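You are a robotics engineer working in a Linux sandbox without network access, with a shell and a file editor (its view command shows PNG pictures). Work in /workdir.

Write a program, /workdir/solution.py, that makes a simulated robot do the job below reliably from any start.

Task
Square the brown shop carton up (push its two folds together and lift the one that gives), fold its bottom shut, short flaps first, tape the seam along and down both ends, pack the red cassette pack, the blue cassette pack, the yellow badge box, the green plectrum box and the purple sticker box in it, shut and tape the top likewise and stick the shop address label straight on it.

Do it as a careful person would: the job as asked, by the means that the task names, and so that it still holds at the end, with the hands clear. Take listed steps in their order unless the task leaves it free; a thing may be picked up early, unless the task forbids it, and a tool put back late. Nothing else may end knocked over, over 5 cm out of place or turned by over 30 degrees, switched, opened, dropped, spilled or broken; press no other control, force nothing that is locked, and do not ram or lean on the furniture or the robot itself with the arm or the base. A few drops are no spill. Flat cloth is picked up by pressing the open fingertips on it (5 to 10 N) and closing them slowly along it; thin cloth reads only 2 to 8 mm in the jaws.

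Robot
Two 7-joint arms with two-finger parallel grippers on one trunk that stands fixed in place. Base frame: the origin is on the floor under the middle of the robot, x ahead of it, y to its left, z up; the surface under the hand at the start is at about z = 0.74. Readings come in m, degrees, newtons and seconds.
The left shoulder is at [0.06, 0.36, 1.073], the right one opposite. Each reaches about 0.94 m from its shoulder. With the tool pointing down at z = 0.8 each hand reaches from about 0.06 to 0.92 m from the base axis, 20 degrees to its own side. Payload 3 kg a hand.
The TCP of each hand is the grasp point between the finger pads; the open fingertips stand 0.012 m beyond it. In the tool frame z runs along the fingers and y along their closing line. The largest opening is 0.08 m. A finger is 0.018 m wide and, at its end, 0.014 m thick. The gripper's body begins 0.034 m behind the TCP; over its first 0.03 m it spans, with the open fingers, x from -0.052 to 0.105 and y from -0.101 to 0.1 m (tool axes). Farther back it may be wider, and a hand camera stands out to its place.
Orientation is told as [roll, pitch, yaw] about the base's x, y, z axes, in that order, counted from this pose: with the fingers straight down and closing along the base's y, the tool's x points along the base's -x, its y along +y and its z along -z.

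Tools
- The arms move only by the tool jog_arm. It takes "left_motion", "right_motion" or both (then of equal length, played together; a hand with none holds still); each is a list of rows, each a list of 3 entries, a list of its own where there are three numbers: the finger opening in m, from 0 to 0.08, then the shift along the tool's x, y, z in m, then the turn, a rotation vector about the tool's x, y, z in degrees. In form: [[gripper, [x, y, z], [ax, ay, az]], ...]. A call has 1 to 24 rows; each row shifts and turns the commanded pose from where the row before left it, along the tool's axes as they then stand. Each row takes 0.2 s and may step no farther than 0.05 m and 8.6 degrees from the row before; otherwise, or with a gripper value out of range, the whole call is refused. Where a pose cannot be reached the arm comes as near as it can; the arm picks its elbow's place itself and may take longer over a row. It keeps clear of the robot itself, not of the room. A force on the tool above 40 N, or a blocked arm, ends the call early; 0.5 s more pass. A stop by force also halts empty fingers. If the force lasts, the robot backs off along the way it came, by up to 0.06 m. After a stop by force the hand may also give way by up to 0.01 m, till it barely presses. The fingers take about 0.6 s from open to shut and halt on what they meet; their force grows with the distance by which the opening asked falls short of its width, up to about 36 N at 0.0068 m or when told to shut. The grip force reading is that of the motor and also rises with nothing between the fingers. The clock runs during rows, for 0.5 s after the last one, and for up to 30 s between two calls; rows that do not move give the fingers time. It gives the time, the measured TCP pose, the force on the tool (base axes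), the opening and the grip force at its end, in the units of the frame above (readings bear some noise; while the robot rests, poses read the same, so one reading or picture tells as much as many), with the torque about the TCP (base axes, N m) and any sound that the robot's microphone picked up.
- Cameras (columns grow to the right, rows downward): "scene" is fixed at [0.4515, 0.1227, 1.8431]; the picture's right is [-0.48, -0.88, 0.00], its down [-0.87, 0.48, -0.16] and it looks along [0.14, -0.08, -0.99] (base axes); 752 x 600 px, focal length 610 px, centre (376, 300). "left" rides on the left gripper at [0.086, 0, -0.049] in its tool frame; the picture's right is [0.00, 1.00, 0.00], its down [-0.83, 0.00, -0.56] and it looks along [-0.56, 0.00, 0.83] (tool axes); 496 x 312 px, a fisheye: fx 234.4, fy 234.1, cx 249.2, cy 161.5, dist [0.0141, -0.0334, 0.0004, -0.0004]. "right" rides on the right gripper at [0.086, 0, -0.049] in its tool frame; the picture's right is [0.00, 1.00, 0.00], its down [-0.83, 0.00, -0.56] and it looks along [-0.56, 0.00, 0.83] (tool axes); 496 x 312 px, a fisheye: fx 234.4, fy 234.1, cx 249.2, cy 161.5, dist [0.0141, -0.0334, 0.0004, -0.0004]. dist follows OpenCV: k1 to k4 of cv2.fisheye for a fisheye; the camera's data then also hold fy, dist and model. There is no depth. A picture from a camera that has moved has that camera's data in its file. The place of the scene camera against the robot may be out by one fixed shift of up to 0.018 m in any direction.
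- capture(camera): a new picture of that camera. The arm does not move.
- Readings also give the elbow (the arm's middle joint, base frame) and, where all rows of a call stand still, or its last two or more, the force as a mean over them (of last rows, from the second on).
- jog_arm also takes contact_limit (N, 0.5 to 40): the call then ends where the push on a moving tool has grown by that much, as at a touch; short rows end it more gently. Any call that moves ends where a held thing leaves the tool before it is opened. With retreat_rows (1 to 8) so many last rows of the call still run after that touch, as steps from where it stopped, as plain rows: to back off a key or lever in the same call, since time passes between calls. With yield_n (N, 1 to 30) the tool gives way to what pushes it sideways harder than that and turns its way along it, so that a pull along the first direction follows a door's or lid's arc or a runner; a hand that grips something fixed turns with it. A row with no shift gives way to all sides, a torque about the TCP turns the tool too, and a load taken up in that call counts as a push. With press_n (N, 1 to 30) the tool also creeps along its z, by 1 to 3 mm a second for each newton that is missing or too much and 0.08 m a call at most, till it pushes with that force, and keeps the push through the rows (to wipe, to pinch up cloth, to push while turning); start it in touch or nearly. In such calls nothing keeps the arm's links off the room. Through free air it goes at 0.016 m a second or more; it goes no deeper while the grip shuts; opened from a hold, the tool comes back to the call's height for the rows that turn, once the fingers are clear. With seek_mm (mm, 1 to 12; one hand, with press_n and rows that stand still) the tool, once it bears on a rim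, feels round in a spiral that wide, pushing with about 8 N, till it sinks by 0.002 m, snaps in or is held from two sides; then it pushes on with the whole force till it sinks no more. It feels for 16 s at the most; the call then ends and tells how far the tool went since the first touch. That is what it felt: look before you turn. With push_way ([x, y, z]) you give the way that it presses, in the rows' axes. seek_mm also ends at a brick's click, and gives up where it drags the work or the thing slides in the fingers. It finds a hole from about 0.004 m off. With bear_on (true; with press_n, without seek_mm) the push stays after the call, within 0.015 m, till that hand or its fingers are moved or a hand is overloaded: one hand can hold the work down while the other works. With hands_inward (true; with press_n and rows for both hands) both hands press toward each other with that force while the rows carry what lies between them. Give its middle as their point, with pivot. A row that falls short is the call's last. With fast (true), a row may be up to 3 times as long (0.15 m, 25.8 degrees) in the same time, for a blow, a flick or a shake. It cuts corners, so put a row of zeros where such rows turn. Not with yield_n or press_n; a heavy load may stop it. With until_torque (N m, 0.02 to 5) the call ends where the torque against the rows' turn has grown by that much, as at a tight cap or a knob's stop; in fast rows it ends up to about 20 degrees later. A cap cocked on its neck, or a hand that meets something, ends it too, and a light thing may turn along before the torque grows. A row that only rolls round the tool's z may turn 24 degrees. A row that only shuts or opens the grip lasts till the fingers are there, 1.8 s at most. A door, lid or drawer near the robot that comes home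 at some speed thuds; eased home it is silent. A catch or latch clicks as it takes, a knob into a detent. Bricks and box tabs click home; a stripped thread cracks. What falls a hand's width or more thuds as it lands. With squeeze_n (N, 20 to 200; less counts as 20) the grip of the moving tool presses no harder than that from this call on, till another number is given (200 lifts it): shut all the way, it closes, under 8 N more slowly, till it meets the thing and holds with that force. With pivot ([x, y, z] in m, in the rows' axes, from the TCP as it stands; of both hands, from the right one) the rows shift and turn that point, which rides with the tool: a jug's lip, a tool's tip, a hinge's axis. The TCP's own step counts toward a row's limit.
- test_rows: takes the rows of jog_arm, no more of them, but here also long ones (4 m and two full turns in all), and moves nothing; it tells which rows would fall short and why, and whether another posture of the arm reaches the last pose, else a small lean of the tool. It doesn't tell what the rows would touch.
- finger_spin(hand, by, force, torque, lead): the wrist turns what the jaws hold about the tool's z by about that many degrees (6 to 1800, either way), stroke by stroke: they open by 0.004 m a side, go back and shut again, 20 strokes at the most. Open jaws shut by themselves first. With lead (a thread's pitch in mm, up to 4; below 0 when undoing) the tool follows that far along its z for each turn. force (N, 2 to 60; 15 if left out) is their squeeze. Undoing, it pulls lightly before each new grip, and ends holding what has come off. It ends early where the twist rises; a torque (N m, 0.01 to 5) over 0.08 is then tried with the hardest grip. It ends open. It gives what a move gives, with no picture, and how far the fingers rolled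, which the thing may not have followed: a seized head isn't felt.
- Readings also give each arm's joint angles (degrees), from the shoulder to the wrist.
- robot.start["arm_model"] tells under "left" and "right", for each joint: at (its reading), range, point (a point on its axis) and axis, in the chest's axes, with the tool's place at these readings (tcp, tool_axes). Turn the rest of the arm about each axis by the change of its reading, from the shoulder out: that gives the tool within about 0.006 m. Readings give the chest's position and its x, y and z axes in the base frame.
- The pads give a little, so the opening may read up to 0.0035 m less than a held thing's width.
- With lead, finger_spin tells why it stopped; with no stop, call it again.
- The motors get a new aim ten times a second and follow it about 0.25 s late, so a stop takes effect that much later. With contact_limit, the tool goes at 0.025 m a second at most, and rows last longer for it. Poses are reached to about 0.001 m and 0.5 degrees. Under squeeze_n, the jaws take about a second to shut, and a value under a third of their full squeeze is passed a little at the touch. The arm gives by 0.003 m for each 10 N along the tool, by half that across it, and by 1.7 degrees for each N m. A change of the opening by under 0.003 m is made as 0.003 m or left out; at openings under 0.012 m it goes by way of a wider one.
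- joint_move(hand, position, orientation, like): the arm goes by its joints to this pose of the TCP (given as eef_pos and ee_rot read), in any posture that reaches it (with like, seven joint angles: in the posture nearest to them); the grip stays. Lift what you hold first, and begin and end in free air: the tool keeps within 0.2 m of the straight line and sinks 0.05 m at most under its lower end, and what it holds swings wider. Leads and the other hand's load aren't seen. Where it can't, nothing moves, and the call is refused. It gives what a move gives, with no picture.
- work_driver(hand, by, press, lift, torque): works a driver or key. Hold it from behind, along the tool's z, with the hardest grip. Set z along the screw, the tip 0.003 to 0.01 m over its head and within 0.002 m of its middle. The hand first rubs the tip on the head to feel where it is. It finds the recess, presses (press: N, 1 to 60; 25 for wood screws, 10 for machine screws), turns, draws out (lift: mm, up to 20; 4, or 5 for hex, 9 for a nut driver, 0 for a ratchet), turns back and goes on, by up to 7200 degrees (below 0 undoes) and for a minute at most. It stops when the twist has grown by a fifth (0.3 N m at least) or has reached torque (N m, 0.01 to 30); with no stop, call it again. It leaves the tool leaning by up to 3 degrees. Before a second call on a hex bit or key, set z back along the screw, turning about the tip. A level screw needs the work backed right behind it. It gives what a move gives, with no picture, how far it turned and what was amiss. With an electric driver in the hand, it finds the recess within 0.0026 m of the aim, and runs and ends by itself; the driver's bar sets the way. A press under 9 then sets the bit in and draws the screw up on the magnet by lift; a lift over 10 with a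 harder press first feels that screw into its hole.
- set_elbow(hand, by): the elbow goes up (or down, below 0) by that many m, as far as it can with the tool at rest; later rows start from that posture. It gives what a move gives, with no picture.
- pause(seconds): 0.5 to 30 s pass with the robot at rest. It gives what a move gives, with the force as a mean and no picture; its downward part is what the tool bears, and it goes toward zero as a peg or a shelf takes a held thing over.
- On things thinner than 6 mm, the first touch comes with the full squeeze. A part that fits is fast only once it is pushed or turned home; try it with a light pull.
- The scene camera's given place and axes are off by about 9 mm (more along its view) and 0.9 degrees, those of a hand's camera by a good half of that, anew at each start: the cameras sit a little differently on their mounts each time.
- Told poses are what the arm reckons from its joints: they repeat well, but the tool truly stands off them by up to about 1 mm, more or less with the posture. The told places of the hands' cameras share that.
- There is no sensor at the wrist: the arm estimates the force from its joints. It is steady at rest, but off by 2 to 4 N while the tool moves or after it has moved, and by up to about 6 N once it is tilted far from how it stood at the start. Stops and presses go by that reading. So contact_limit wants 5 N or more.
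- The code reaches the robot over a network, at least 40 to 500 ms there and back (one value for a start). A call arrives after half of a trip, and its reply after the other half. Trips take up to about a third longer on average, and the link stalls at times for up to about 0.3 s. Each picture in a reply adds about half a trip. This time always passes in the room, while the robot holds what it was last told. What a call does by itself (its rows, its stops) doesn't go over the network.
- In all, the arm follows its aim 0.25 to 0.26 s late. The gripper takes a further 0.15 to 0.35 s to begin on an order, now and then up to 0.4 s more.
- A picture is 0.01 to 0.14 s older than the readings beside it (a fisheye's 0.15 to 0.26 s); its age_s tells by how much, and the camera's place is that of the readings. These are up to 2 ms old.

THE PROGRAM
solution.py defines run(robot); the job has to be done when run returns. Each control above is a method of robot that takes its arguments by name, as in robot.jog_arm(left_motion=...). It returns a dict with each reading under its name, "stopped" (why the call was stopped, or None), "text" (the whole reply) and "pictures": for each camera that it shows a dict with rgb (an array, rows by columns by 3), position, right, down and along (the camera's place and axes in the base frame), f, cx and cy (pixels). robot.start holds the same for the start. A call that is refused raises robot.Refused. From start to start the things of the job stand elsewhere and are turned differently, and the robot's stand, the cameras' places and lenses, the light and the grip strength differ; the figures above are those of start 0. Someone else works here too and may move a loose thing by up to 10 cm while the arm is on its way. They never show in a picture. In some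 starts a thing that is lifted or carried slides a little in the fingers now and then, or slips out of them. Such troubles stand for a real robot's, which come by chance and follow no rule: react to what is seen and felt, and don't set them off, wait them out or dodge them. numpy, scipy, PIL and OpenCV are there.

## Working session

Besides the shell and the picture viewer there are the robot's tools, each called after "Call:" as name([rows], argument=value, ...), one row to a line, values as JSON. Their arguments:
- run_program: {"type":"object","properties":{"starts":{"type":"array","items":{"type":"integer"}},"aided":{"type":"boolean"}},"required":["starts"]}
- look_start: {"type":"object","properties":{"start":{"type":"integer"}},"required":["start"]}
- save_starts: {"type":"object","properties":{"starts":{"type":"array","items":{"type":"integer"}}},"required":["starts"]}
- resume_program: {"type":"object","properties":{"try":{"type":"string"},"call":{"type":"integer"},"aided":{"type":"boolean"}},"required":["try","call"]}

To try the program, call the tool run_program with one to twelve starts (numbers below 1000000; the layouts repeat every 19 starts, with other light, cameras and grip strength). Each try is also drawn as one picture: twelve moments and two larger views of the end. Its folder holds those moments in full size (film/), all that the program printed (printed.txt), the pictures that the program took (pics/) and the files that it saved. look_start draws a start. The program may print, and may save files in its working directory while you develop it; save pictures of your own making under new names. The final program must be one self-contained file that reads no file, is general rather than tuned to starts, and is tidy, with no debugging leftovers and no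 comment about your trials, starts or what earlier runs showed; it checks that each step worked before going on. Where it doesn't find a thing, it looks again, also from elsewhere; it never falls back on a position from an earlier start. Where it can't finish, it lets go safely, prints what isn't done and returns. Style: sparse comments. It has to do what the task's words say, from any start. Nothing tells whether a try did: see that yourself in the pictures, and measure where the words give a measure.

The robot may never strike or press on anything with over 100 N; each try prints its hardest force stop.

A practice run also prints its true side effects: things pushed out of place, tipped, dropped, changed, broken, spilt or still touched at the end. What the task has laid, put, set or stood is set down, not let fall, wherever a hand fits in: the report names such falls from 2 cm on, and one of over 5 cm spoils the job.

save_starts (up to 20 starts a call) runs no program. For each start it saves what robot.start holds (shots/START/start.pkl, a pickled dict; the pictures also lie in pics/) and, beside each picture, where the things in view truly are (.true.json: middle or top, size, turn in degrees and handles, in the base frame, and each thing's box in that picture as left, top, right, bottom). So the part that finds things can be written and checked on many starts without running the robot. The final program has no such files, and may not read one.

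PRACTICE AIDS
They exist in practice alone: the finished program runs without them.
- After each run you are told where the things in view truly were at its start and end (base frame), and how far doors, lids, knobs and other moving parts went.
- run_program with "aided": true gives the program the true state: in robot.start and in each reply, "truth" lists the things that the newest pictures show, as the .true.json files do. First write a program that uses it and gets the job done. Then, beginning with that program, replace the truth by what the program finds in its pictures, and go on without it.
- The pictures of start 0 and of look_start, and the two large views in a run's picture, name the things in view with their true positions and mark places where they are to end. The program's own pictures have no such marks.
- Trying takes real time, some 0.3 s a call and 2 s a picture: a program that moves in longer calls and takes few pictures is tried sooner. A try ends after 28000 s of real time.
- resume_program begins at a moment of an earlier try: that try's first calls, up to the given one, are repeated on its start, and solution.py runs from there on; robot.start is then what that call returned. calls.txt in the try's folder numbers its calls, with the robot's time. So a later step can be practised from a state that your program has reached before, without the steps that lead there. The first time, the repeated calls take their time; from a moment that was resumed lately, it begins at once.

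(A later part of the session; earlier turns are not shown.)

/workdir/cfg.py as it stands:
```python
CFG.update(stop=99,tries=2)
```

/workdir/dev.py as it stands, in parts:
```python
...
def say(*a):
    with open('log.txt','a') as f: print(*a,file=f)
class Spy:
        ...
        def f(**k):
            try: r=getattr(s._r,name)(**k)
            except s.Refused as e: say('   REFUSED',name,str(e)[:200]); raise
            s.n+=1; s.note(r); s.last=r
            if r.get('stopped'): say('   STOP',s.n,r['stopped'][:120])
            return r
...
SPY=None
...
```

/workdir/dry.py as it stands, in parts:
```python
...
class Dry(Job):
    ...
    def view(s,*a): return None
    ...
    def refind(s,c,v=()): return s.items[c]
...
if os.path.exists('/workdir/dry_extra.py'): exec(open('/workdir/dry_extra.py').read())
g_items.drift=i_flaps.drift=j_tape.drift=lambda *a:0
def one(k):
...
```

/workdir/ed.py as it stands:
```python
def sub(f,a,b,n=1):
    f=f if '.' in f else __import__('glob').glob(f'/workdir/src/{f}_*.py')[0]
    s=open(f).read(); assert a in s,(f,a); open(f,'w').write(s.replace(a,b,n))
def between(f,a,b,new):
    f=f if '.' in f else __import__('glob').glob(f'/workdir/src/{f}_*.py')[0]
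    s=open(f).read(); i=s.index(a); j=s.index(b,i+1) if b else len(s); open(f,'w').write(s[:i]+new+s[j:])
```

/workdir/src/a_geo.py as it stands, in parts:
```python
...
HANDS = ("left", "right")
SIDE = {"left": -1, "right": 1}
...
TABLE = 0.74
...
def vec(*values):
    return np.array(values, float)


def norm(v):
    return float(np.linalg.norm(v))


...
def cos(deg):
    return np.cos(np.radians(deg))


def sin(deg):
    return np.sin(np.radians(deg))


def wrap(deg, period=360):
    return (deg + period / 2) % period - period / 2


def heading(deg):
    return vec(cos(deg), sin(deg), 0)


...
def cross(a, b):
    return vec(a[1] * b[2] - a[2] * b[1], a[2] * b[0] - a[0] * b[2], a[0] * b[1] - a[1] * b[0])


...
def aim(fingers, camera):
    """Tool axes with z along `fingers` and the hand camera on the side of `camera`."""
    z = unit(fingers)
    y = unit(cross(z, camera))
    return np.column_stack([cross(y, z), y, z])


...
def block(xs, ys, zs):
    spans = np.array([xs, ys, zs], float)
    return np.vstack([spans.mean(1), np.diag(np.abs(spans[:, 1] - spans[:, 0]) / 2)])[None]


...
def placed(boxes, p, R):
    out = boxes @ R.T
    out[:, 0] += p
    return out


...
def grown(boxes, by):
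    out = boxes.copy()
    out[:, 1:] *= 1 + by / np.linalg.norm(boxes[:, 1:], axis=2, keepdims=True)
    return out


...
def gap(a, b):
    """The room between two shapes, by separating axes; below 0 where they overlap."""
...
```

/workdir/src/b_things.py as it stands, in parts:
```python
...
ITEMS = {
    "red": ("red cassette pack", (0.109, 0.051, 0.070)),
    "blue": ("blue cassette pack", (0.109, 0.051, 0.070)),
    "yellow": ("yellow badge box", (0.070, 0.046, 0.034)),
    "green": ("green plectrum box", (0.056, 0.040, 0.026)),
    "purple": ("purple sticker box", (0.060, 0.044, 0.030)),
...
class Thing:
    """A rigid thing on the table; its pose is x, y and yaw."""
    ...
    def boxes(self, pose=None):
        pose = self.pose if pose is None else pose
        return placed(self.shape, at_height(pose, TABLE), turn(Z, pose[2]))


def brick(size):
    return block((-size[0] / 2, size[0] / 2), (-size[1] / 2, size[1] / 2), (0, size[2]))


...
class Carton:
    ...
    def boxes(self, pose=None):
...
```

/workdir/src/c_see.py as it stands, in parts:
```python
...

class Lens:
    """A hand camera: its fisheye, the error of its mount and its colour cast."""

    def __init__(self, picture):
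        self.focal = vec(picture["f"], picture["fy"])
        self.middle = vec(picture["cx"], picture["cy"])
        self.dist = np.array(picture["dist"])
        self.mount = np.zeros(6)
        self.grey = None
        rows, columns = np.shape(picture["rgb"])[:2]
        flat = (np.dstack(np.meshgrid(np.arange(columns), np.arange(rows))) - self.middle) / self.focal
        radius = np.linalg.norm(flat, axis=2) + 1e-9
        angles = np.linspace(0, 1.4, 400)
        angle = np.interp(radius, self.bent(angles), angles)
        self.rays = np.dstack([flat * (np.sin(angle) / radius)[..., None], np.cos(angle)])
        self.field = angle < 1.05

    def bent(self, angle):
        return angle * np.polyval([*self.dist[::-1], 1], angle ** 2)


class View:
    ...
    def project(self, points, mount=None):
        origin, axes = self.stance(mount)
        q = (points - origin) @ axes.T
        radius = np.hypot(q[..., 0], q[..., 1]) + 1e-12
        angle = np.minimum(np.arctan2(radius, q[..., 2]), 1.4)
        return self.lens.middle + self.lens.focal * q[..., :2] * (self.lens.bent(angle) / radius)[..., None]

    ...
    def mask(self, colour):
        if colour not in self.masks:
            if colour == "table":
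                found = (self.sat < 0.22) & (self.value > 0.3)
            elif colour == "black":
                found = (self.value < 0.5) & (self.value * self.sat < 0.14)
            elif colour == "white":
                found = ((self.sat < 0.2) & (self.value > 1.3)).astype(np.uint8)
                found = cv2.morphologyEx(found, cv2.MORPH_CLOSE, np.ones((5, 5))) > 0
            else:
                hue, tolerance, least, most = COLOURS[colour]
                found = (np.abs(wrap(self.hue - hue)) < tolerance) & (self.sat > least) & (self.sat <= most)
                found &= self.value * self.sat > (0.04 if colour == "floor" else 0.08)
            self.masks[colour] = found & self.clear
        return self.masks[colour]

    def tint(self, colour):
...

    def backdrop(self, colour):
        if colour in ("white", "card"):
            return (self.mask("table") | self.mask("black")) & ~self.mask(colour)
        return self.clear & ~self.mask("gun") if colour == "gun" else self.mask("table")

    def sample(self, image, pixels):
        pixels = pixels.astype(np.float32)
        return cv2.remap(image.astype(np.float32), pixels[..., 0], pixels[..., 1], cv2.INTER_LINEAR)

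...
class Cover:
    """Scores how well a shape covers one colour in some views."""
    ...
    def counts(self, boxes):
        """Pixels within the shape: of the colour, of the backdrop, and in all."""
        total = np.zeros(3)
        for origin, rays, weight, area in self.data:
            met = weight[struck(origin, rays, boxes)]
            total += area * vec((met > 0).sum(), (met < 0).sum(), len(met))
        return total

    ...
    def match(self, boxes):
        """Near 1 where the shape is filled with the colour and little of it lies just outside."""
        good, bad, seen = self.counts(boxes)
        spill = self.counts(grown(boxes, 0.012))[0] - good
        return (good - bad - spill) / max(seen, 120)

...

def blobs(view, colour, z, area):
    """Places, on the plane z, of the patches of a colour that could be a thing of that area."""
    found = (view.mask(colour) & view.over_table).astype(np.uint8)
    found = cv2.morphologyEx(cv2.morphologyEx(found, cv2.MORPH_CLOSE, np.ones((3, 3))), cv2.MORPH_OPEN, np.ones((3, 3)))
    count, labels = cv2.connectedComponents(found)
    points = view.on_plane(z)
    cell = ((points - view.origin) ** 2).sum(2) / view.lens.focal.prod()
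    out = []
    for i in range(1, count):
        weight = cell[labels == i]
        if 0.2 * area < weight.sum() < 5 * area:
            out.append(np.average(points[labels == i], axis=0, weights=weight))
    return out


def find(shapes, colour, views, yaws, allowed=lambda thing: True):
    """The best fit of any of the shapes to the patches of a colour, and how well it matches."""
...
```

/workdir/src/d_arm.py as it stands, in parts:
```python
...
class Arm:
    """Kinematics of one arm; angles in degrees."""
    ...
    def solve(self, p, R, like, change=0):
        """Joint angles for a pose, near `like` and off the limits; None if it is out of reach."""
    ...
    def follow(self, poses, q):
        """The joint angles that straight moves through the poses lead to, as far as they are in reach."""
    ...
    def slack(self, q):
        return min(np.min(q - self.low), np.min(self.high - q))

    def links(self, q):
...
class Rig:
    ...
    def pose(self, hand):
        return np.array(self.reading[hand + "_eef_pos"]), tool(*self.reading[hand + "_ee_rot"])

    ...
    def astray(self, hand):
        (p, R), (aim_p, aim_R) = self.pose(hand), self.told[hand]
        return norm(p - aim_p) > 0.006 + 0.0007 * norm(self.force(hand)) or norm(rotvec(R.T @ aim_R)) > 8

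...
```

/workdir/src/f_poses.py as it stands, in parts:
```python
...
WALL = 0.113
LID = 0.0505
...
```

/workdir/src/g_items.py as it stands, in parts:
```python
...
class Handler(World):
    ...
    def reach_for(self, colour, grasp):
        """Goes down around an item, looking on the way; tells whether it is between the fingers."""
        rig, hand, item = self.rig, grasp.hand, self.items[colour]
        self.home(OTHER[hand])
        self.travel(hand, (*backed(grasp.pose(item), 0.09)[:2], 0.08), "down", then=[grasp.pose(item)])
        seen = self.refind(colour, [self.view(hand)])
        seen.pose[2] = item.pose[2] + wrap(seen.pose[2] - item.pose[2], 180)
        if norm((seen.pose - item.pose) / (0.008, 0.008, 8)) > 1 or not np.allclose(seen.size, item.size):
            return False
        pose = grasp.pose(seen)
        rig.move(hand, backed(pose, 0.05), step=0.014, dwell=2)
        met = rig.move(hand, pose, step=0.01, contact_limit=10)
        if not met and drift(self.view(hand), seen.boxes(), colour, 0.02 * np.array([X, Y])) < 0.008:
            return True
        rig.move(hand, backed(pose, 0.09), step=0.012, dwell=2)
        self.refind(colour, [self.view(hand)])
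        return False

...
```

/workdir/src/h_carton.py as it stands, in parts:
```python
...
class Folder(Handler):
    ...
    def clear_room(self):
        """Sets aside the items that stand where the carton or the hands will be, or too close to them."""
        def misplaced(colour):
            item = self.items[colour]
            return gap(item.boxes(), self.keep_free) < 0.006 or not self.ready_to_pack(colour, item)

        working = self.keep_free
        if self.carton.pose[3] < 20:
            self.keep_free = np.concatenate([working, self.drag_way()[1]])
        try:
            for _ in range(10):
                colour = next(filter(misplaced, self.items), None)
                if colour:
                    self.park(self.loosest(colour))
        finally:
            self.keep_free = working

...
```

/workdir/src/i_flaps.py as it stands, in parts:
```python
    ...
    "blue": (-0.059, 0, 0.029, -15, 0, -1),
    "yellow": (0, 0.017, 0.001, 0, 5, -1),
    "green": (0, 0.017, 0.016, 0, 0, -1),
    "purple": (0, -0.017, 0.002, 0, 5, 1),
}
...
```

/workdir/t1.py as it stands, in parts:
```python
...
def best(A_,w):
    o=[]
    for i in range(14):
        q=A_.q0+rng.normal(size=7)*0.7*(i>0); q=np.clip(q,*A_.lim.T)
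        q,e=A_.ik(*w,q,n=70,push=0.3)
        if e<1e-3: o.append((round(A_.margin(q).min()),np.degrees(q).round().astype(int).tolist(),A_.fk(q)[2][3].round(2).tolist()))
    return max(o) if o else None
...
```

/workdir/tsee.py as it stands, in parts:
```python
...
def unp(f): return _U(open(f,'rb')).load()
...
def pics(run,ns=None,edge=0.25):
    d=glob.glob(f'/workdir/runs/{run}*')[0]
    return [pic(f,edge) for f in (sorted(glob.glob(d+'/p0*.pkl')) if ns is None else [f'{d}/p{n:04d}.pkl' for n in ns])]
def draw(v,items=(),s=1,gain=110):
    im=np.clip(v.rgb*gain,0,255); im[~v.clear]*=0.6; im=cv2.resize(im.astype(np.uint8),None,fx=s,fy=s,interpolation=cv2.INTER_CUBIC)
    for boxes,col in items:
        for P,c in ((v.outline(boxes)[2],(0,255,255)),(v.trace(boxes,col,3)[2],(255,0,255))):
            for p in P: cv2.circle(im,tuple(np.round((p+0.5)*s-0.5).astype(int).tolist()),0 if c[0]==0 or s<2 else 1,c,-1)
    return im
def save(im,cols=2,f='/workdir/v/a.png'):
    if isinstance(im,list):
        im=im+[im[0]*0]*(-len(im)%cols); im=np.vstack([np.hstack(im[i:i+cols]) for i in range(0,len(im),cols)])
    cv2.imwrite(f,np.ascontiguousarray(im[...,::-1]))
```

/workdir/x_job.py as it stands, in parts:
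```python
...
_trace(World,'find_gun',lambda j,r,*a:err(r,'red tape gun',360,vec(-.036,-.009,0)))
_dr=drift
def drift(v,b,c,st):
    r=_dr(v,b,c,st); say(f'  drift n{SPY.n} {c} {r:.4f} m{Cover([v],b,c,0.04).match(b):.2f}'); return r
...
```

View /workdir/v/a.png

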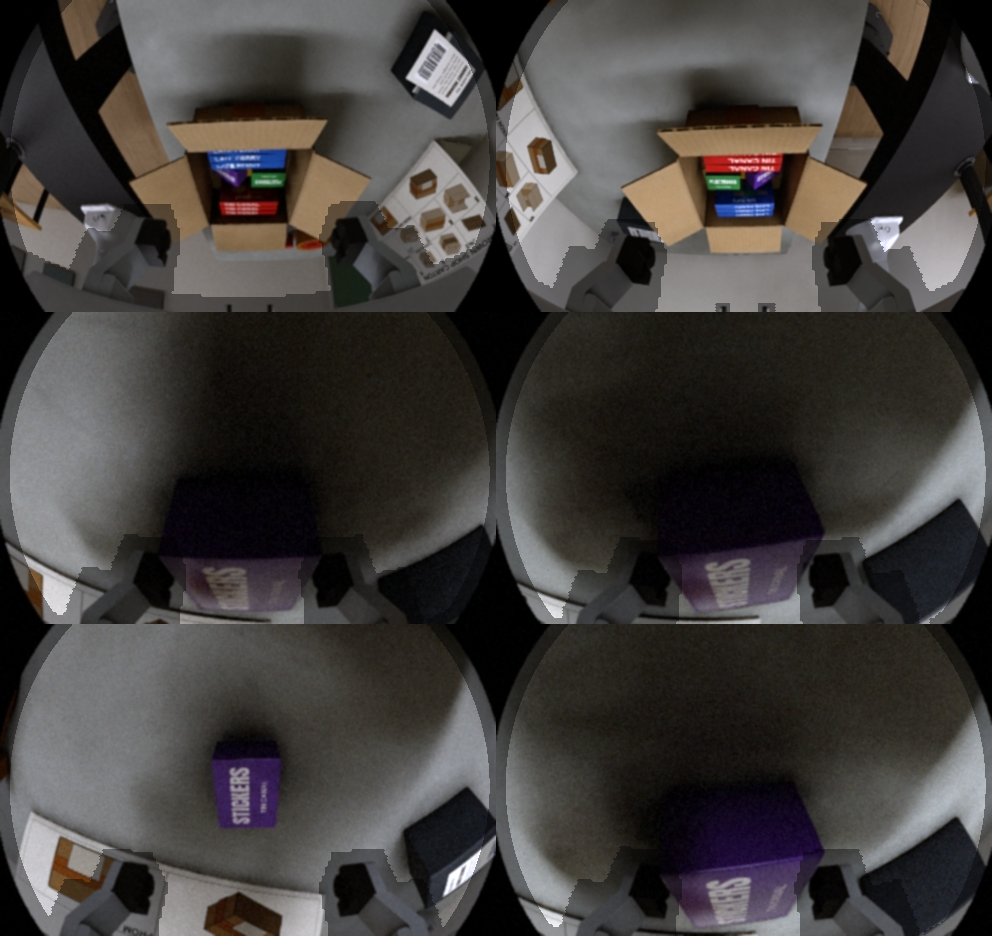

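```bash
cd /workdir; sed -n 48,62p runs/105_start2/calls.txt | cut -c1-260; ls runs/105_start2/p0*.pkl | sed 's/.*p0//;s/.pkl//' | tr '\n' ' '; echo; python3 - <<'E'
from tsee import *
S=unp('runs/105_start1/s13.pkl'); c=S['job']['carton']
for run,ns,cc in(('105_start1',[463,464],c),('105_start1',[450],c),('105_start1',[422],c)):
    vs=pics(run,ns); cv=Cover(vs,cc.boxes(),'card',0.03); print(ns,cv.counts(cc.boxes()),cv.counts(grown(cc.boxes(),.012))[0],cv.match(cc.boxes()))
S=unp('runs/105_start2/s12.pkl')
import glob
N=[int(f[-8:-4]) for f in sorted(glob.glob('runs/105_start2/p0*.pkl'))]
N=[n for n in N if 440<n<490]
vs=pics('105_start2',N,0.42); print(N)
b=brick(ITEMS['purple'][1])
for n,v in zip(N,vs):
    t,m=find([b],'purple',[v],range(0,180,22)); print(n,v.hand,t and t.pose,round(m,2))
save([draw(v) for v in vs[:4]],2)
E
```

```text
48 85.1 s capture
49 88.3 s jog_arm
50 90.4 s jog_arm
51 92.2 s jog_arm
52 95.6 s jog_arm
53 97.4 s jog_arm
54 100.7 s jog_arm
55 104.2 s joint_move
56 106.5 s joint_move
57 107.9 s pause
58 108.2 s capture
59 108.7 s capture
60 112.0 s jog_arm
61 114.1 s jog_arm
62 117.5 s jog_arm
002 003 005 006 008 009 015 019 024 027 040 047 048 058 059 068 069 075 076 102 103 115 116 125 126 139 140 182 183 188 196 241 242 254 255 264 265 274 275 299 300 306 309 318 325 329 332 341 348 351 354 363 370 373 376 382 389 396 399 401 404 408 411 414 418 420 424 428 431 436 439 441 450 456 459 462 480 485 488 491 495 497 501 505 508 511 516 518 522 526 529 532 536 538 542 546 549 554 559 562 565 570 572 576 581 584 587 592 594 598 602 605 
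[463, 464] [29808.   432. 41424.] 31136.0 0.6770954036307455
[450] [38376.   936. 52164.] 40212.0 0.6825396825396826
[422] [38124.  1044. 50904.] 38520.0 0.7206506364922206
[441, 450, 456, 459, 462, 480, 485, 488]
441 right [ 0.785 -0.016 19.39 ] 0.57
450 right [ 0.788 -0.017 19.655] 0.46
456 left None 0
459 right None 0
462 left [ 0.787 -0.017 20.836] 0.75
480 right [ 0.785 -0.016 21.664] 0.41
485 left None 0
488 right None 0
```

View /workdir/v/a.png

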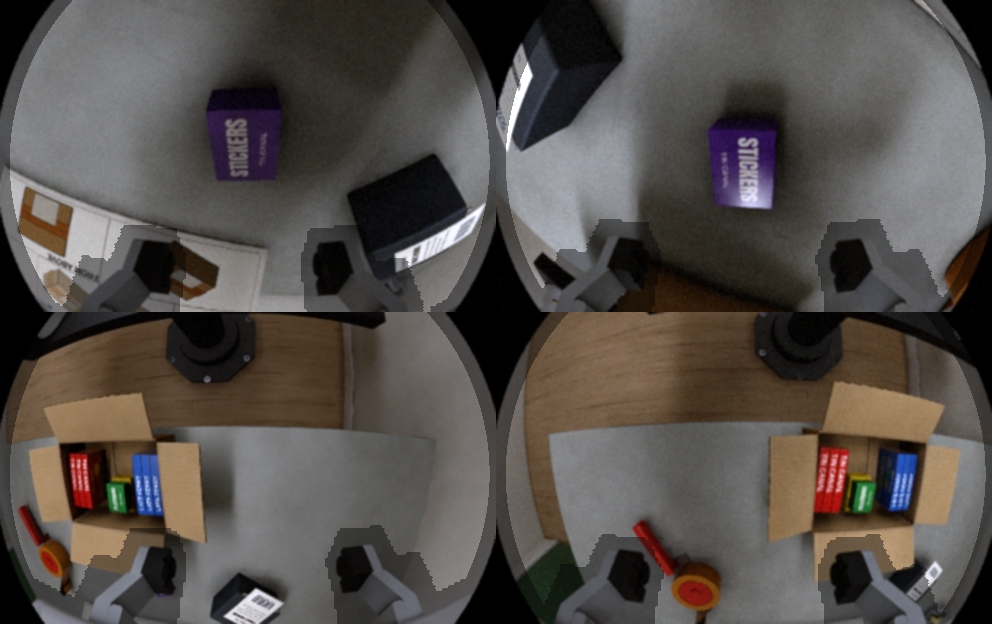

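```bash
cd /workdir; python3 - <<'E'
from ed import *
sub('c','''                found &= self.value * self.sat > (0.04 if colour == "floor" else 0.08)
''','''                found &= self.value * self.sat > (0.04 if colour == "floor" else 0.08)
                if colour in ITEMS:
                    found = filled(found & self.clear)
''')
sub('c','''class Lens:''','''def filled(mask):
    """The convex hulls of a mask's patches, which close over lettering and glare."""
    patches = cv2.morphologyEx(mask.astype(np.uint8), cv2.MORPH_OPEN, np.ones((2, 2)))
    patches = cv2.morphologyEx(patches, cv2.MORPH_CLOSE, np.ones((3, 3)))
    out = mask.astype(np.uint8)
    for contour in cv2.findContours(patches, cv2.RETR_EXTERNAL, cv2.CHAIN_APPROX_SIMPLE)[0]:
        if cv2.contourArea(contour) > 150:
            hull = cv2.fillConvexPoly(np.zeros_like(out), cv2.convexHull(contour), 1)
            out |= cv2.erode(hull, np.ones((3, 3)))
    return out > 0


class Lens:''')
between('c','    def backdrop(self','    def sample(','''    def backdrop(self, colour):
        if colour in ("white", "card"):
            return (self.mask("table") | self.mask("black")) & ~self.mask(colour)
        return (self.clear if colour == "gun" else self.mask("table")) & ~self.mask(colour)

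''')
sub('c',"return (good - bad - spill) / max(seen, 120)","return (good - bad - spill) / max(good + bad, 0.7 * seen, 120)")
between('c',"def drift(","def blobs(",'''def misplaced(view, boxes, colour):
    """Whether a close view shows the table where a shape should be, or its colour beside it."""
    cover = Cover([view], boxes, colour, 0.04)
    good, bad, seen = cover.counts(boxes)
    spill = cover.counts(grown(boxes, 0.04))[0] - cover.counts(grown(boxes, 0.007))[0]
    return spill > 0.1 * seen + 50 or bad > 3 * good + 0.4 * seen


''')
sub('g','''if not met and drift(self.view(hand), seen.boxes(), colour, 0.02 * np.array([X, Y])) < 0.008:''','''if not met and not misplaced(self.view(hand), seen.boxes(), colour):''')
sub('g','''        seen = self.refind(colour, [self.view(hand)])
        seen.pose[2] = item.pose[2] + wrap(seen.pose[2] - item.pose[2], 180)
        if norm(''','''        above = rig.told[hand][0]
        seen = self.refind(colour, [self.view(hand)])
        seen.pose[2] = item.pose[2] + wrap(seen.pose[2] - item.pose[2], 180)
        if norm(rig.told[hand][0] - above) > 0.001:
            return False
        if norm(''')
sub('h','def misplaced(colour)','def astray(colour)'); sub('h','filter(misplaced,','filter(astray,')
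between('x_job.py','_dr=drift','_as=Rig','''_dr=misplaced
def misplaced(v,b,c):
    r=_dr(v,b,c)
    if r: say(f'  misplaced n{SPY.n} {c}',Cover([v],b,c,0.04).counts(b))
    return r
''')
sub('dry.py','g_items.drift=i_flaps.drift=j_tape.drift=lambda *a:0','g_items.misplaced=lambda *a:False')
E
python3 - <<'E'
from tsee import *
def T(v,c):
    t=v.T[ITEMS[c][0]]; return Thing(brick(ITEMS[c][1]),np.r_[t['centre'][:2],t['yaw']])
for run,L in(('105_start1',[(330,'red'),(353,'blue'),(389,'yellow'),(414,'green'),(439,'purple')]),('105_start2',[(27,'red'),(309,'red'),(332,'blue'),(354,'yellow'),(376,'green'),(399,'purple'),(418,'purple'),(439,'purple'),(495,'purple'),(536,'purple')])):
    for n,c in L:
        v=pics(run,[n])[0]
        if ITEMS[c][0] not in v.T: print(n,c,'no truth'); continue
        t=T(v,c); b=t.boxes(); cv=Cover([v],b,c,.04); u=heading(t.pose[2]); w=heading(t.pose[2]+90)
        print(n,c,cv.counts(b),cv.counts(grown(b,.04))[0]-cv.counts(grown(b,.007))[0],misplaced(v,b,c),[int(misplaced(v,placed(b,d,np.eye(3)),c)) for d in(.004*u,-.004*u,.004*w,.015*u,-.015*u,.03*u,-.03*u,.015*w,.07*w)])
b=brick(ITEMS['purple'][1])
for n,v in zip([441,450,462,480],pics('105_start2',[441,450,462,480],.42)):
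    t,m=find([b],'purple',[v],range(0,180,22)); print(n,v.hand,t and t.pose,round(m,2))
E
cat teval.py | head -30
```

```text
330 red [30816.  2268. 33264.] 0.0 False [0, 0, 0, 0, 0, 1, 0, 0, 1]
353 blue [30708.  2592. 33588.] 0.0 False [0, 0, 0, 0, 0, 1, 0, 0, 1]
389 yellow [ 9040.   240. 12192.] 0.0 False [0, 0, 0, 0, 0, 0, 0, 0, 1]
414 green [8512.  608. 9216.] 0.0 False [0, 0, 0, 0, 0, 0, 1, 1, 1]
439 purple [ 9760.   144. 10784.] 0.0 False [0, 0, 0, 0, 0, 1, 0, 0, 1]
27 red [32220.  1620. 34236.] 0.0 False [0, 0, 0, 0, 0, 1, 0, 0, 1]
309 red [31716.  2016. 34020.] 36.0 False [0, 0, 0, 0, 0, 1, 0, 0, 1]
332 blue [28728.  4248. 33768.] 0.0 False [0, 0, 0, 0, 0, 0, 1, 0, 1]
354 yellow [12064.   512. 12864.] 0.0 False [0, 0, 0, 0, 0, 0, 1, 1, 1]
376 green [8480.  288. 9152.] 0.0 False [0, 0, 0, 0, 0, 0, 1, 1, 1]
399 purple [3088.  240. 5728.] 0.0 False [0, 0, 0, 0, 0, 0, 1, 0, 1]
418 purple [13284.  2340. 17820.] 0.0 False [0, 0, 0, 0, 0, 0, 1, 0, 1]
439 purple [ 3420.  4752. 17064.] 0.0 False [0, 0, 0, 0, 0, 0, 0, 0, 1]
495 purple [ 7704.  3888. 18612.] 0.0 False [0, 0, 0, 0, 0, 0, 0, 0, 1]
536 purple [ 5544.  4212. 17928.] 36.0 False [0, 0, 0, 0, 0, 0, 0, 0, 1]
441 right [ 0.785 -0.016 19.392] 0.98
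450 right [ 0.788 -0.017 19.62 ] 0.95
462 left [ 0.788 -0.017 20.861] 0.93
480 right [ 0.785 -0.016 21.487] 0.89
from tsee import *
import collections,json
from multiprocessing import Pool
def one(f):
    d=unp(f); out=[]
    if not np.abs(d['mount']).sum(): return out
    v=pic(f,.22); w=World.__new__(World); w.gun=None; pos=np.array(d['pic']['position'])
    for c,(n,_) in ITEMS.items():
        t=d['T'].get(n)
        if t and t['centre'][2]<.8 and abs(t.get('tilt',0))<3 and norm(pos-t['centre'])<.4:
            px=v.project(np.array(t['centre']))
            if not(30<px[0]<466 and 25<px[1]<290 and v.clear[int(px[1]),int(px[0])]): continue
            r=w.find_item(c,[v]); out.append((c,f,(norm((r.foot-t['centre'])[:2])*1e3,abs(wrap(r.pose[2]-t['yaw'],180))) if r else None))
    return out
if __name__=='__main__':
    fs=sorted(f for a in sys.argv[1:] for f in glob.glob(f'runs/{a}*/p0*.pkl')); R=collections.defaultdict(list)
    for o in Pool(2).imap(one,fs):
        for c,f,e in o: R[c].append((f,e))
    for c,l in R.items():
        e=np.array([x for _,x in l if x]); print(c,len(l),'missed',sum(x is None for _,x in l),np.percentile(e[:,0],[50,90,100]).round(1),np.percentile(e[:,1],[50,90]).round(1),[f[5:8]+f[-9:-4] for f,x in l if x is None or x[0]>8][:6])
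```

```bash
cd /workdir; grep -n -i "label" ex.py | head -20; ls runs | tr '\n' ' ' | cut -c1-100; echo; ls runs/077* runs/074*| head -30; python3 - <<'E'
from tsee import *
L=unp('layouts2.pkl')
for k in range(19):
    l=L[k]; print(k,'label',l['label'].pose.round(3),'gun',l['gun'].pose.round(2),'edge %.2f wall %.2f'%(l['edge'],l['wall']))
E
```

```text
002_start4 003_start4 004_start0 005_start4 006_start4 007_start17 008_start17 009_start4 010_start1

runs/074_start17:
calls.txt
film
film.png
log.txt
pics
printed.txt
solution.py

runs/077_start17:
calls.txt
film
film.png
log.txt
pics
printed.txt
solution.py
0 label [ 0.761  0.152 -5.   ] gun [ 0.57 -0.36 11.  ] edge 0.31 wall 0.68
1 label [  0.739   0.177 -16.   ] gun [ 0.68 -0.45  3.  ] edge 0.32 wall 0.64
2 label [  0.798   0.208 -37.   ] gun [ 0.78 -0.42 25.  ] edge 0.42 wall 0.71
3 label [  0.615   0.201 -30.   ] gun [ 0.66 -0.46  6.  ] edge 0.32 wall 0.66
4 label [0.645 0.118 0.   ] gun [ 0.67 -0.44 12.  ] edge 0.32 wall 0.62
5 label [  0.718   0.058 -13.   ] gun [ 0.56 -0.58 21.  ] edge 0.32 wall 0.57
6 label [ 0.639  0.125 13.   ] gun [  0.62  -0.43 -11.  ] edge 0.27 wall 0.66
7 label [0.605 0.07  0.   ] gun [ 0.46 -0.54 10.  ] edge 0.22 wall 0.54
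8 label [ 0.842  0.069 -9.   ] gun [ 0.68 -0.5   9.15] edge 0.42 wall 0.57
9 label [ 0.72  0.03 -1.  ] gun [ 0.63 -0.56  0.78] edge 0.33 wall 0.56
10 label [ 0.691  0.005 -2.   ] gun [ 0.59 -0.5  25.  ] edge 0.32 wall 0.62
11 label [ 0.846  0.026 29.   ] gun [ 0.76 -0.49  8.86] edge 0.42 wall 0.56
12 label [ 0.711  0.085 -1.   ] gun [ 0.53 -0.51  6.73] edge 0.28 wall 0.56
13 label [ 0.838  0.134 -1.   ] gun [ 0.65 -0.55  6.99] edge 0.42 wall 0.61
14 label [0.675 0.131 5.   ] gun [ 0.52 -0.3   8.  ] edge 0.27 wall 0.62
15 label [0.605 0.07  0.   ] gun [ 0.46 -0.54 10.  ] edge 0.22 wall 0.56
16 label [0.705 0.17  0.   ] gun [  0.57  -0.43 -15.14] edge 0.32 wall 0.57
17 label [ 0.677  0.302 16.   ] gun [ 0.65 -0.4  27.91] edge 0.32 wall 0.64
18 label [ 0.724  0.118 -8.   ] gun [ 0.76 -0.56 25.29] edge 0.42 wall 0.56
```

```bash
cd /workdir; cat runs/077_start17/solution.py | head -70; echo ------; cat runs/074_start17/solution.py | head -50; tail -12 runs/077_start17/log.txt | cut -c1-220; python3 - <<'E'
import json
for t in json.load(open('/workdir/shots/1/pics/000_scene.true.json')) if False else []: pass
import glob
f=glob.glob('/workdir/shots/1/pics/*scene*true*')[0]; d=json.load(open(f)); d=d if isinstance(d,list) else list(d.values())[0]
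for t in d:
    if 'carton' not in t['name']: print({k:v for k,v in t.items() if k not in('box',)})
E
```

```text
import sys; sys.path.insert(0,'/workdir')
from ex import *
def pose(P,f,al,sg=1):
    a=np.radians(al); z=np.cos(a)*f-np.sin(a)*Z; R=frame(z,x=sg*np.cross(Z,f)); return P,R
def run(robot):
    b=Bot(robot); b.g={'left':0.0,'right':0.0}
    c=A(0.467,-0.076,0.790); u=-Y; v=X; pics=[np.zeros((312,496,3),np.uint8)]
    def st(t,h='right'):
        pics.append(b.cap(h)['rgb']); b.log(t,parts=False); t=b.T.get('shop address label'); say('   ',t and {k:t[k] for k in t if k!='name'},'shop address label' in b.seen)
    f=-u; M=c+0.0505*Z+0.038*v; E=M+0.057*f
    try:
        glide(b,'right',*pose(A(0.52,0.05,1.08),unit(X+Y),90),like=[40,30,0,110,0,50,-110]); glide(b,'right',*pose(E-0.061*f+0.17*Z,f,45),like=[57,20,-39,137,87,53,-52]); say(b.r['right_joint angles']); b.pause(1); st('over')
        b.go(right=pose(E-0.061*f+0.095*Z,f,45),step=0.015,tail=2); st('near')
        b.go(right=pose(E-0.061*f+0.086*Z,f,45),step=0.004,tail=2); st('touch')
        b.go(right=[pose(E-x*f+z*Z,f,45) for x,z in ((0.070,0.072),(0.082,0.055))],step=0.004,tail=1); st('half')
        b.go(right=[pose(E-x*f+z*Z,f,45) for x,z in ((0.092,0.04),(0.099,0.026))],step=0.004,tail=1); st('laid')
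        R=frame(-Z-0.7*f,x=f); T=lambda s,h,w=0:touch(M+s*f+h*Z+w*v,R,-Z)
        b.jm('left',*T(0.06,0.12),like=[7,14,32,114,-9,55,-46]); b.go(left=T(0.035,0.008)+(0.0,)); b.go(left=T(0.035,-0.002),step=0.003,tail=2); st('pressed')
        p,Rr=b.cmd['right']
        b.go(right=(p,Rr,0.008),tail=4); st('open')
        b.go(right=(p-0.015*f+0.006*Z,Rr),step=0.003,tail=1); st('out1')
        b.go(right=(p-0.05*f+0.03*Z,Rr),step=0.005,tail=1); st('out2')
        b.go(right=(p-0.15*f+0.15*Z,Rr))
        b.go(left=T(0.035,0.05)); st('lifted','left')
        for s in (0.0,-0.02,-0.045):
            b.go(left=[T(s+0.01,0.04),T(s,0.008)]); b.go(left=T(s,-0.002),step=0.003,tail=2); b.log('press',['left'],False); b.go(left=T(s,0.04))
        b.go(left=T(0.1,0.12)); st('done','left')
    finally:
        pics+=[pics[-1]*0]*(-len(pics)%3); save('/workdir/v/a.png',np.vstack([np.hstack(pics[i:i+3]) for i in range(0,len(pics),3)]))
------
import sys; sys.path.insert(0,'/workdir')
from ex import *
def pose(P,f,al,sg=1):
    a=np.radians(al); z=np.cos(a)*f-np.sin(a)*Z; R=frame(z,x=sg*np.cross(Z,f)); return P-0.012*z,R
def run(robot):
    b=Bot(robot); b.g={'left':0.07,'right':0.08}
    c=A(0.467,-0.076,0.790); u=-Y; v=X; pics=[]
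    def st(t):
        pics.append(b.cap('right')['rgb']); b.log(t,['right'],False); t=b.T.get('shop address label'); say('   ',t and {k:t[k] for k in t if k!='name'},'shop address label' in b.seen)
    b.jm('left',A(0.25,0.36,1.1),rot(0,0,0),like=[0,-20,0,150,0,50,42])
    L=A(0.677,0.302,0.815); f=A(np.cos(np.radians(16)),np.sin(np.radians(16)),0); P=L-0.041*f
    p,R=pose(P,f,38)
    try:
        b.jm('right',p-0.06*R[:,2]+0.1*Z,R,like=[40,69,18,58,-92,34,-173])
        b.go(right=(p-0.04*R[:,2],R,0.03),tail=2); st('before')
        b.go(right=(p,R),step=0.008,tail=2); st('in')
        b.go(right=(p,R,0.0),tail=5,squeeze_n=20); st('shut')
        b.go(right=(p+0.01*Z,R),step=0.004,tail=1); st('up1')
        b.go(right=(p+0.03*Z,R),step=0.004,tail=1); st('up3')
        b.go(right=(p+0.06*Z,R),step=0.004,tail=1); st('up6')
        b.go(right=(p+0.10*Z-0.01*f,R),step=0.005,tail=1); st('up10')
        b.go(right=(p+0.15*Z-0.05*f,R),step=0.01,tail=3); st('up15')
    finally:
        pics+=[pics[-1]*0]*(-len(pics)%3); save('/workdir/v/a.png',np.vstack([np.hstack(pics[i:i+3]) for i in range(0,len(pics),3)]))
    {'centre': [0.505, -0.072, 0.853], 'size': [0.076, 0.114, 0.0], 'yaw': 0.0, 'tilt': 1, 'foot_top_z': [0.84, 0.867]} True
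766.0 out1 |L 517,-42,855 F-3,-1,5 w0 |R 505,-134,872 F-0,-0,1 w9
    {'centre': [0.505, -0.074, 0.851], 'size': [0.076, 0.114, 0.0], 'yaw': 0.0, 'tilt': 0, 'foot_top_z': [0.84, 0.862]} True
768.8 out2 |L 517,-41,855 F-3,-1,5 w0 |R 505,-169,897 F-2,0,1 w9
    {'centre': [0.505, -0.077, 0.84], 'size': [0.076, 0.114, 0.0], 'yaw': 0.0, 'tilt': 0, 'foot_top_z': [0.84, 0.84]} True
771.7 lifted |L 517,-41,906 F-2,0,2 w0 |R 505,-268,1016 F-1,0,1 w9
    {'centre': [0.505, -0.077, 0.84], 'size': [0.076, 0.114, 0.0], 'yaw': 0.0, 'tilt': 0, 'foot_top_z': [0.84, 0.84]} True
774.8 press |L 517,-76,856 F-2,-1,6 w0
778.8 press |L 517,-96,855 F-2,1,5 w0
782.8 press |L 517,-121,855 F-3,0,5 w0
785.8 done |L 517,24,976 F-3,-1,3 w0 |R 505,-268,1016 F-0,0,1 w9
    {'centre': [0.505, -0.077, 0.84], 'size': [0.076, 0.114, 0.0], 'yaw': 0.0, 'tilt': 0, 'foot_top_z': [0.84, 0.84]} TrueTraceback (most recent call last):
  File "<stdin>", line 5, in <module>
TypeError: 'float' object is not iterable
```

View /workdir/runs/105_start1/film.png

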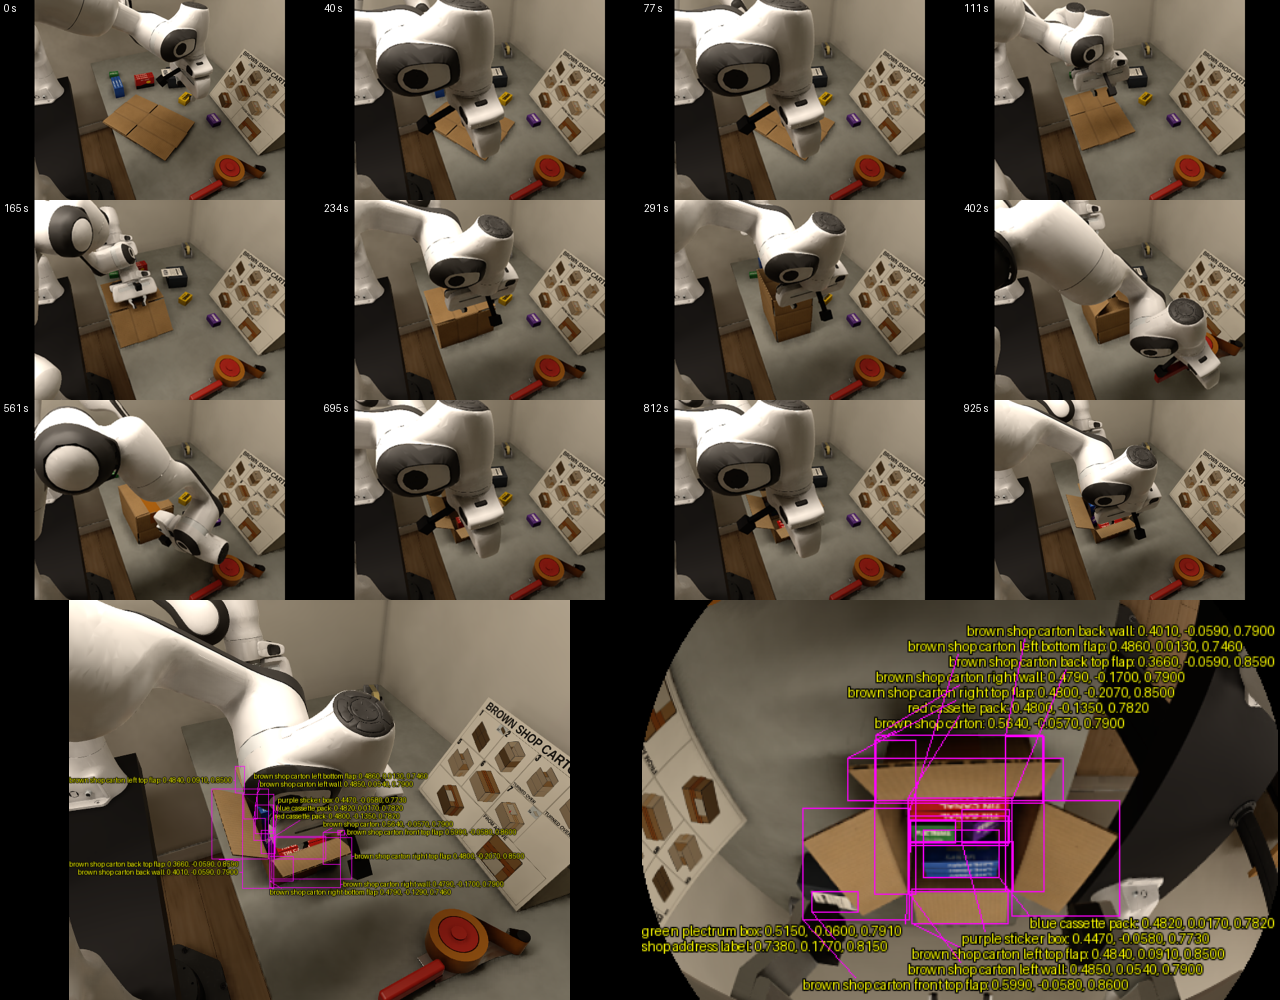

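```bash
cd /workdir; cut -c1-170 runs/074_start17/log.txt | tail -16; python3 - <<'E'
from ed import *
sub('i','"yellow": (0, 0.017, 0.001, 0, 5, -1),\n    "green": (0, 0.017, 0.016, 0, 0, -1),\n    "purple": (0, -0.017, 0.002, 0, 5, 1),','"yellow": (0, 0.019, 0.001, 0, 5, -1),\n    "green": (0, 0.019, 0.016, 0, 0, -1),\n    "purple": (0, -0.024, 0.002, 0, 5, 1),')
E
cat > lab.py <<'E'
import os; os.environ['OMP_NUM_THREADS']=os.environ['OPENBLAS_NUM_THREADS']='1'
from tsee import *
from multiprocessing import Pool
LL=unp('layouts2.pkl')
def lp(p,f,dip,sg): return p,aim(cos(dip)*f-sin(dip)*Z,sg*cross(Z,f))
def one(k):
    st=pickle.load(open(f'shots/{k}/start.pkl','rb')); l=LL[k]; lab=l['label']; f=heading(lab.pose[2]); out=[]
    c=vec(max(.46,l['edge']+.11),-.15,.79); obs=np.concatenate([block((l['edge'],1.2),(-1,1),(0,TABLE)),block((-1,1.5),(l['wall'],1),(0,2))])
    for h,sg in itertools.product(HANDS,(1,-1)):
        A=Arm(st,h); g=-SIDE[h]*-Y; p,R=lp(lab.foot+.075*Z-.041*f,f,38,sg); p=p-.012*R[:,2]
        E=c+.0505*Z+.038*X+.057*g
        pick=[(p-.06*R[:,2]+.1*Z,R),(p,R),(p+.2*Z-.05*f,R)]; put=[lp(E-x*g+z*Z,g,45,sg) for x,z in((.061,.17),(.061,.086),(.096,.026),(.25,.17))]
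        rng=np.random.default_rng(1); best={}
        for i in range(24):
            q=A.solve(*pick[0],rng.uniform(A.low*.7,A.high*.7)*vec(.6,.8,.6,1,1,1,1.3))
            if q is None: continue
            for nm,ps in(('pick',pick),('all',pick+put)):
                path=A.follow(ps[1:],q)
                if len(path)==len(ps):
                    e=min(min(A.slack(x)/12,gap(A.links(x),obs)/.04,2) for x in path)
                    if e>best.get(nm,(0,))[0]: best[nm]=e,q
        out.append(f"{h[0]}{sg:+d} "+(f"p{best['pick'][0]:.1f}" if 'pick' in best else '-')+(f" a{best['all'][0]:.1f} {' '.join('%.0f'%x for x in best['all'][1])}" if 'all' in best else ''))
    return f'{k} '+' | '.join(out)
for r in Pool(2).imap(one,range(19)): print(r)
E
time python3 lab.py
```

```text
710.5 before |R 599,279,847 F1,-2,2 w30
    {'centre': [0.677, 0.302, 0.815], 'size': [0.076, 0.114, 0.0], 'yaw': -74.0, 'tilt': 0, 'foot_top_z': [0.814, 0.816]} True
712.6 in |R 629,288,822 F-1,-0,1 w30
    {'centre': [0.677, 0.302, 0.815], 'size': [0.076, 0.114, 0.0], 'yaw': -74.0, 'tilt': 0, 'foot_top_z': [0.814, 0.816]} True
715.0 shut |R 630,288,831 F-1,-2,13 w3
    {'centre': [0.679, 0.303, 0.824], 'size': [0.076, 0.114, 0.0], 'yaw': -74.0, 'tilt': 0, 'foot_top_z': [0.815, 0.833]} True
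716.5 up1 |R 633,289,836 F8,6,3 w0
    {'centre': [0.68, 0.303, 0.827], 'size': [0.076, 0.114, 0.0], 'yaw': -74.0, 'tilt': 0, 'foot_top_z': [0.815, 0.838]} True
718.5 up3 |R 629,288,853 F-0,-0,0 w0
    {'centre': [0.675, 0.302, 0.835], 'size': [0.076, 0.114, 0.0], 'yaw': -74.0, 'tilt': 19, 'foot_top_z': [0.815, 0.855]} True
721.0 up6 |R 629,288,883 F-1,-2,-1 w0
    {'centre': [0.669, 0.3, 0.85], 'size': [0.076, 0.114, 0.0], 'yaw': -74.0, 'tilt': 39, 'foot_top_z': [0.815, 0.885]} True
723.7 up10 |R 620,286,922 F1,0,1 w0
    {'centre': [0.654, 0.296, 0.883], 'size': [0.076, 0.114, 0.0], 'yaw': -74.0, 'tilt': 50, 'foot_top_z': [0.842, 0.925]} True
726.4 up15 |R 581,274,973 F0,-1,-0 w0
    {'centre': [0.615, 0.284, 0.934], 'size': [0.076, 0.114, 0.0], 'yaw': -74.0, 'tilt': 50, 'foot_top_z': [0.892, 0.975]} True
0 l+1 p1.9 a0.1 124 -55 -101 127 -128 47 5 | l-1 p1.9 a1.4 -86 -56 108 121 125 18 20 | r+1 p2.0 | r-1 p2.0
1 l+1 p0.7 | l-1 p1.2 a1.2 -83 -57 100 131 131 36 4 | r+1 p1.1 | r-1 p1.5 a1.1 21 63 55 69 -103 79 15
2 l+1 p1.2 a1.2 -53 44 69 123 44 -9 -181 | l-1 p2.0 a2.0 8 20 0 116 101 23 -30 | r+1 - | r-1 -
3 l+1 - | l-1 p1.2 a1.2 -61 -28 77 152 128 37 -30 | r+1 p1.4 | r-1 p1.7
4 l+1 p2.0 | l-1 p2.0 a1.2 -67 -49 107 131 130 2 23 | r+1 p2.0 a0.5 -60 -83 100 113 72 27 108 | r-1 p2.0
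5 l+1 p1.9 | l-1 p1.9 a0.8 -71 -74 99 125 125 32 35 | r+1 p2.0 | r-1 p2.0
6 l+1 p2.0 | l-1 p2.0 a1.5 -59 -65 105 138 80 10 93 | r+1 p2.0 a1.2 -62 -70 108 115 92 15 74 | r-1 p2.0
7 l+1 p1.9 | l-1 p1.9 a1.2 -63 -44 112 128 134 -8 20 | r+1 p2.0 a0.9 -51 -80 101 125 78 24 102 | r-1 p2.0 a1.3 -59 -51 107 132 11 3 -32
8 l+1 p2.0 a0.0 43 36 -13 107 49 -17 -117 | l-1 p2.0 a1.2 -101 -58 120 100 109 13 33 | r+1 p1.6 | r-1 p1.9 a1.4 18 48 27 79 -88 48 10
9 l+1 p2.0 | l-1 p2.0 a1.2 -73 -68 108 118 98 14 66 | r+1 p2.0 a1.1 -72 -74 106 113 80 18 90 | r-1 p2.0
10 l+1 p2.0 | l-1 p2.0 a1.2 -68 -69 107 121 95 14 71 | r+1 p2.0 a1.4 -67 -72 106 120 83 16 88 | r-1 p2.0
11 l+1 p2.0 | l-1 p1.8 | r+1 p1.7 a1.7 -104 -59 119 94 115 28 15 | r-1 p1.7 a1.4 -4 45 28 89 -101 3 -11
12 l+1 p2.0 | l-1 p2.0 a1.1 -77 -56 111 122 112 7 42 | r+1 p2.0 a1.0 -71 -76 105 108 68 20 105 | r-1 p2.0
13 l+1 p2.0 a0.0 39 36 -10 106 70 -20 -134 | l-1 p2.0 a1.2 -105 -53 124 103 106 5 35 | r+1 p0.6 | r-1 p1.0 a0.9 61 53 -33 77 -33 20 -13
14 l+1 p2.0 | l-1 p2.0 a1.1 -67 -62 106 132 108 10 55 | r+1 p2.0 a0.7 -66 -79 103 108 77 22 98 | r-1 p2.0
15 l+1 p2.0 | l-1 p2.0 a1.2 -63 -44 112 128 134 -8 20 | r+1 p2.0 a0.9 -51 -80 101 125 78 24 102 | r-1 p2.0 a1.3 -59 -51 107 132 11 3 -32
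16 l+1 p1.9 | l-1 p1.8 a1.2 -72 -66 101 132 123 22 35 | r+1 p2.0 | r-1 p2.0
17 l+1 p2.0 | l-1 p2.0 a1.1 -77 -59 102 138 122 12 37 | r+1 p1.5 | r-1 p1.7
18 l+1 p1.7 a0.1 -87 -41 115 120 139 7 -186 | l-1 p1.6 a1.3 -75 -66 101 127 125 26 29 | r+1 p2.0 | r-1 p2.0
real	0m18.951s
user	0m34.519s
sys	0m0.078s
```

```bash
cd /workdir; python3 - <<'E'
from tsee import *
vs=pics('105_start1',[263,264,276,277])+pics('105_start2',[241,242])
ims=[draw(v)[20:290,110:390] for v in vs]
import glob
fs=sorted(glob.glob('runs/074_start17/pics/*right.png')); print(len(fs))
ims+=[cv2.imread(f)[20:290,110:390,::-1] for f in (fs[0],fs[-1])]
save(ims,4)
E
```

```text
8
```

View /workdir/v/a.png

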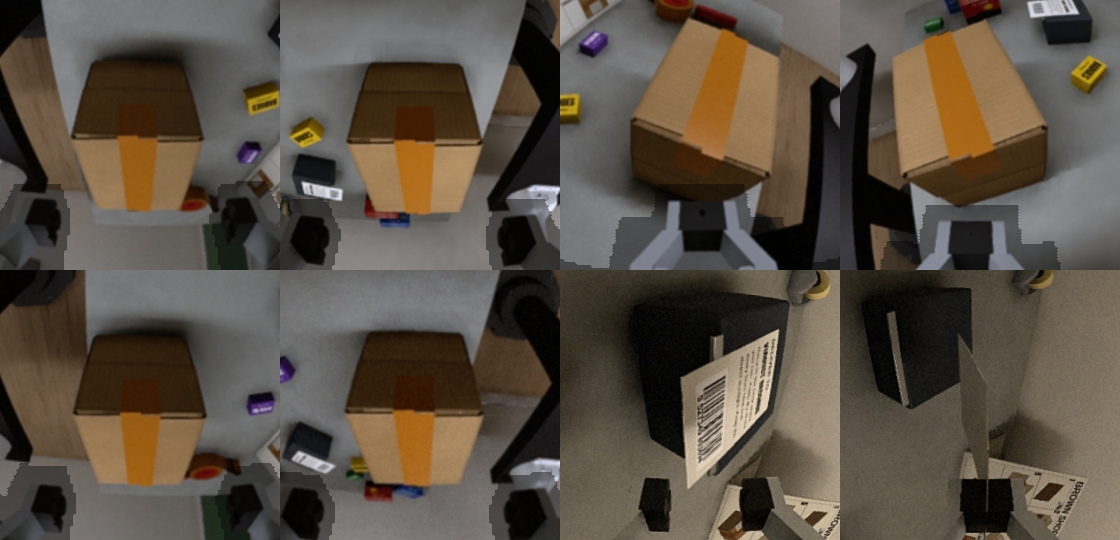

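```bash
cd /workdir; python3 - <<'E'
from tsee import *
def redness(view,c,along,height):
    out=[]
    for vs in((-.012,0,.012),(-.05,-.04,.04,.05)):
        P=np.array([[c.centre+along*c.u+height*Z+a*c.v for a in vs]]); px=view.project(P)
        r,g,b=[view.sample(cv2.blur(view.rgb[...,i],(3,3)),px).mean() for i in range(3)]; out.append((r-g)/r)
    return out[0]-out[1]
for run,ns,s in(('105_start1',[263,264],6),('105_start2',[241,242],6)):
    c=unp(f'runs/{run}/s{s}.pkl')['job']['carton']
    for v in pics(run,ns):
        sd=SIDE[v.hand]
        print(v.hand,'wall',np.array([redness(v,c,sd*WALL,LID-d) for d in(.01,.02,.03,.04,.05,.06,.07,.085)]).round(2),'lid',np.array([redness(v,c,sd*a,LID) for a in np.arange(.1,-.11,-.02)]).round(2))
c=unp('runs/105_start1/s5.pkl')['job']['carton']
for v in pics('105_start1',[198,199]): print('untaped',np.array([redness(v,c,SIDE[v.hand]*WALL,LID-d) for d in(.01,.02,.03,.04)]).round(2))
E
```

```text
left wall [ 0.18  0.17  0.16  0.17  0.17  0.13 -0.    0.01] lid [0.19 0.18 0.18 0.18 0.19 0.18 0.18 0.19 0.19 0.19 0.22]
right wall [ 0.26  0.24  0.22  0.22  0.22  0.15 -0.01 -0.01] lid [0.19 0.19 0.18 0.18 0.18 0.17 0.17 0.17 0.17 0.17 0.12]
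left wall [ 0.17  0.17  0.16  0.17  0.18  0.1  -0.01 -0.01] lid [0.19 0.19 0.19 0.19 0.19 0.19 0.19 0.19 0.19 0.19 0.21]
right wall [ 0.24  0.2   0.22  0.21  0.2   0.14  0.02 -0.01] lid [0.19 0.18 0.18 0.18 0.18 0.18 0.17 0.17 0.17 0.16 0.16]
untaped [ 0.   -0.01 -0.    0.  ]
untaped [ 0.    0.   -0.    0.01]
```

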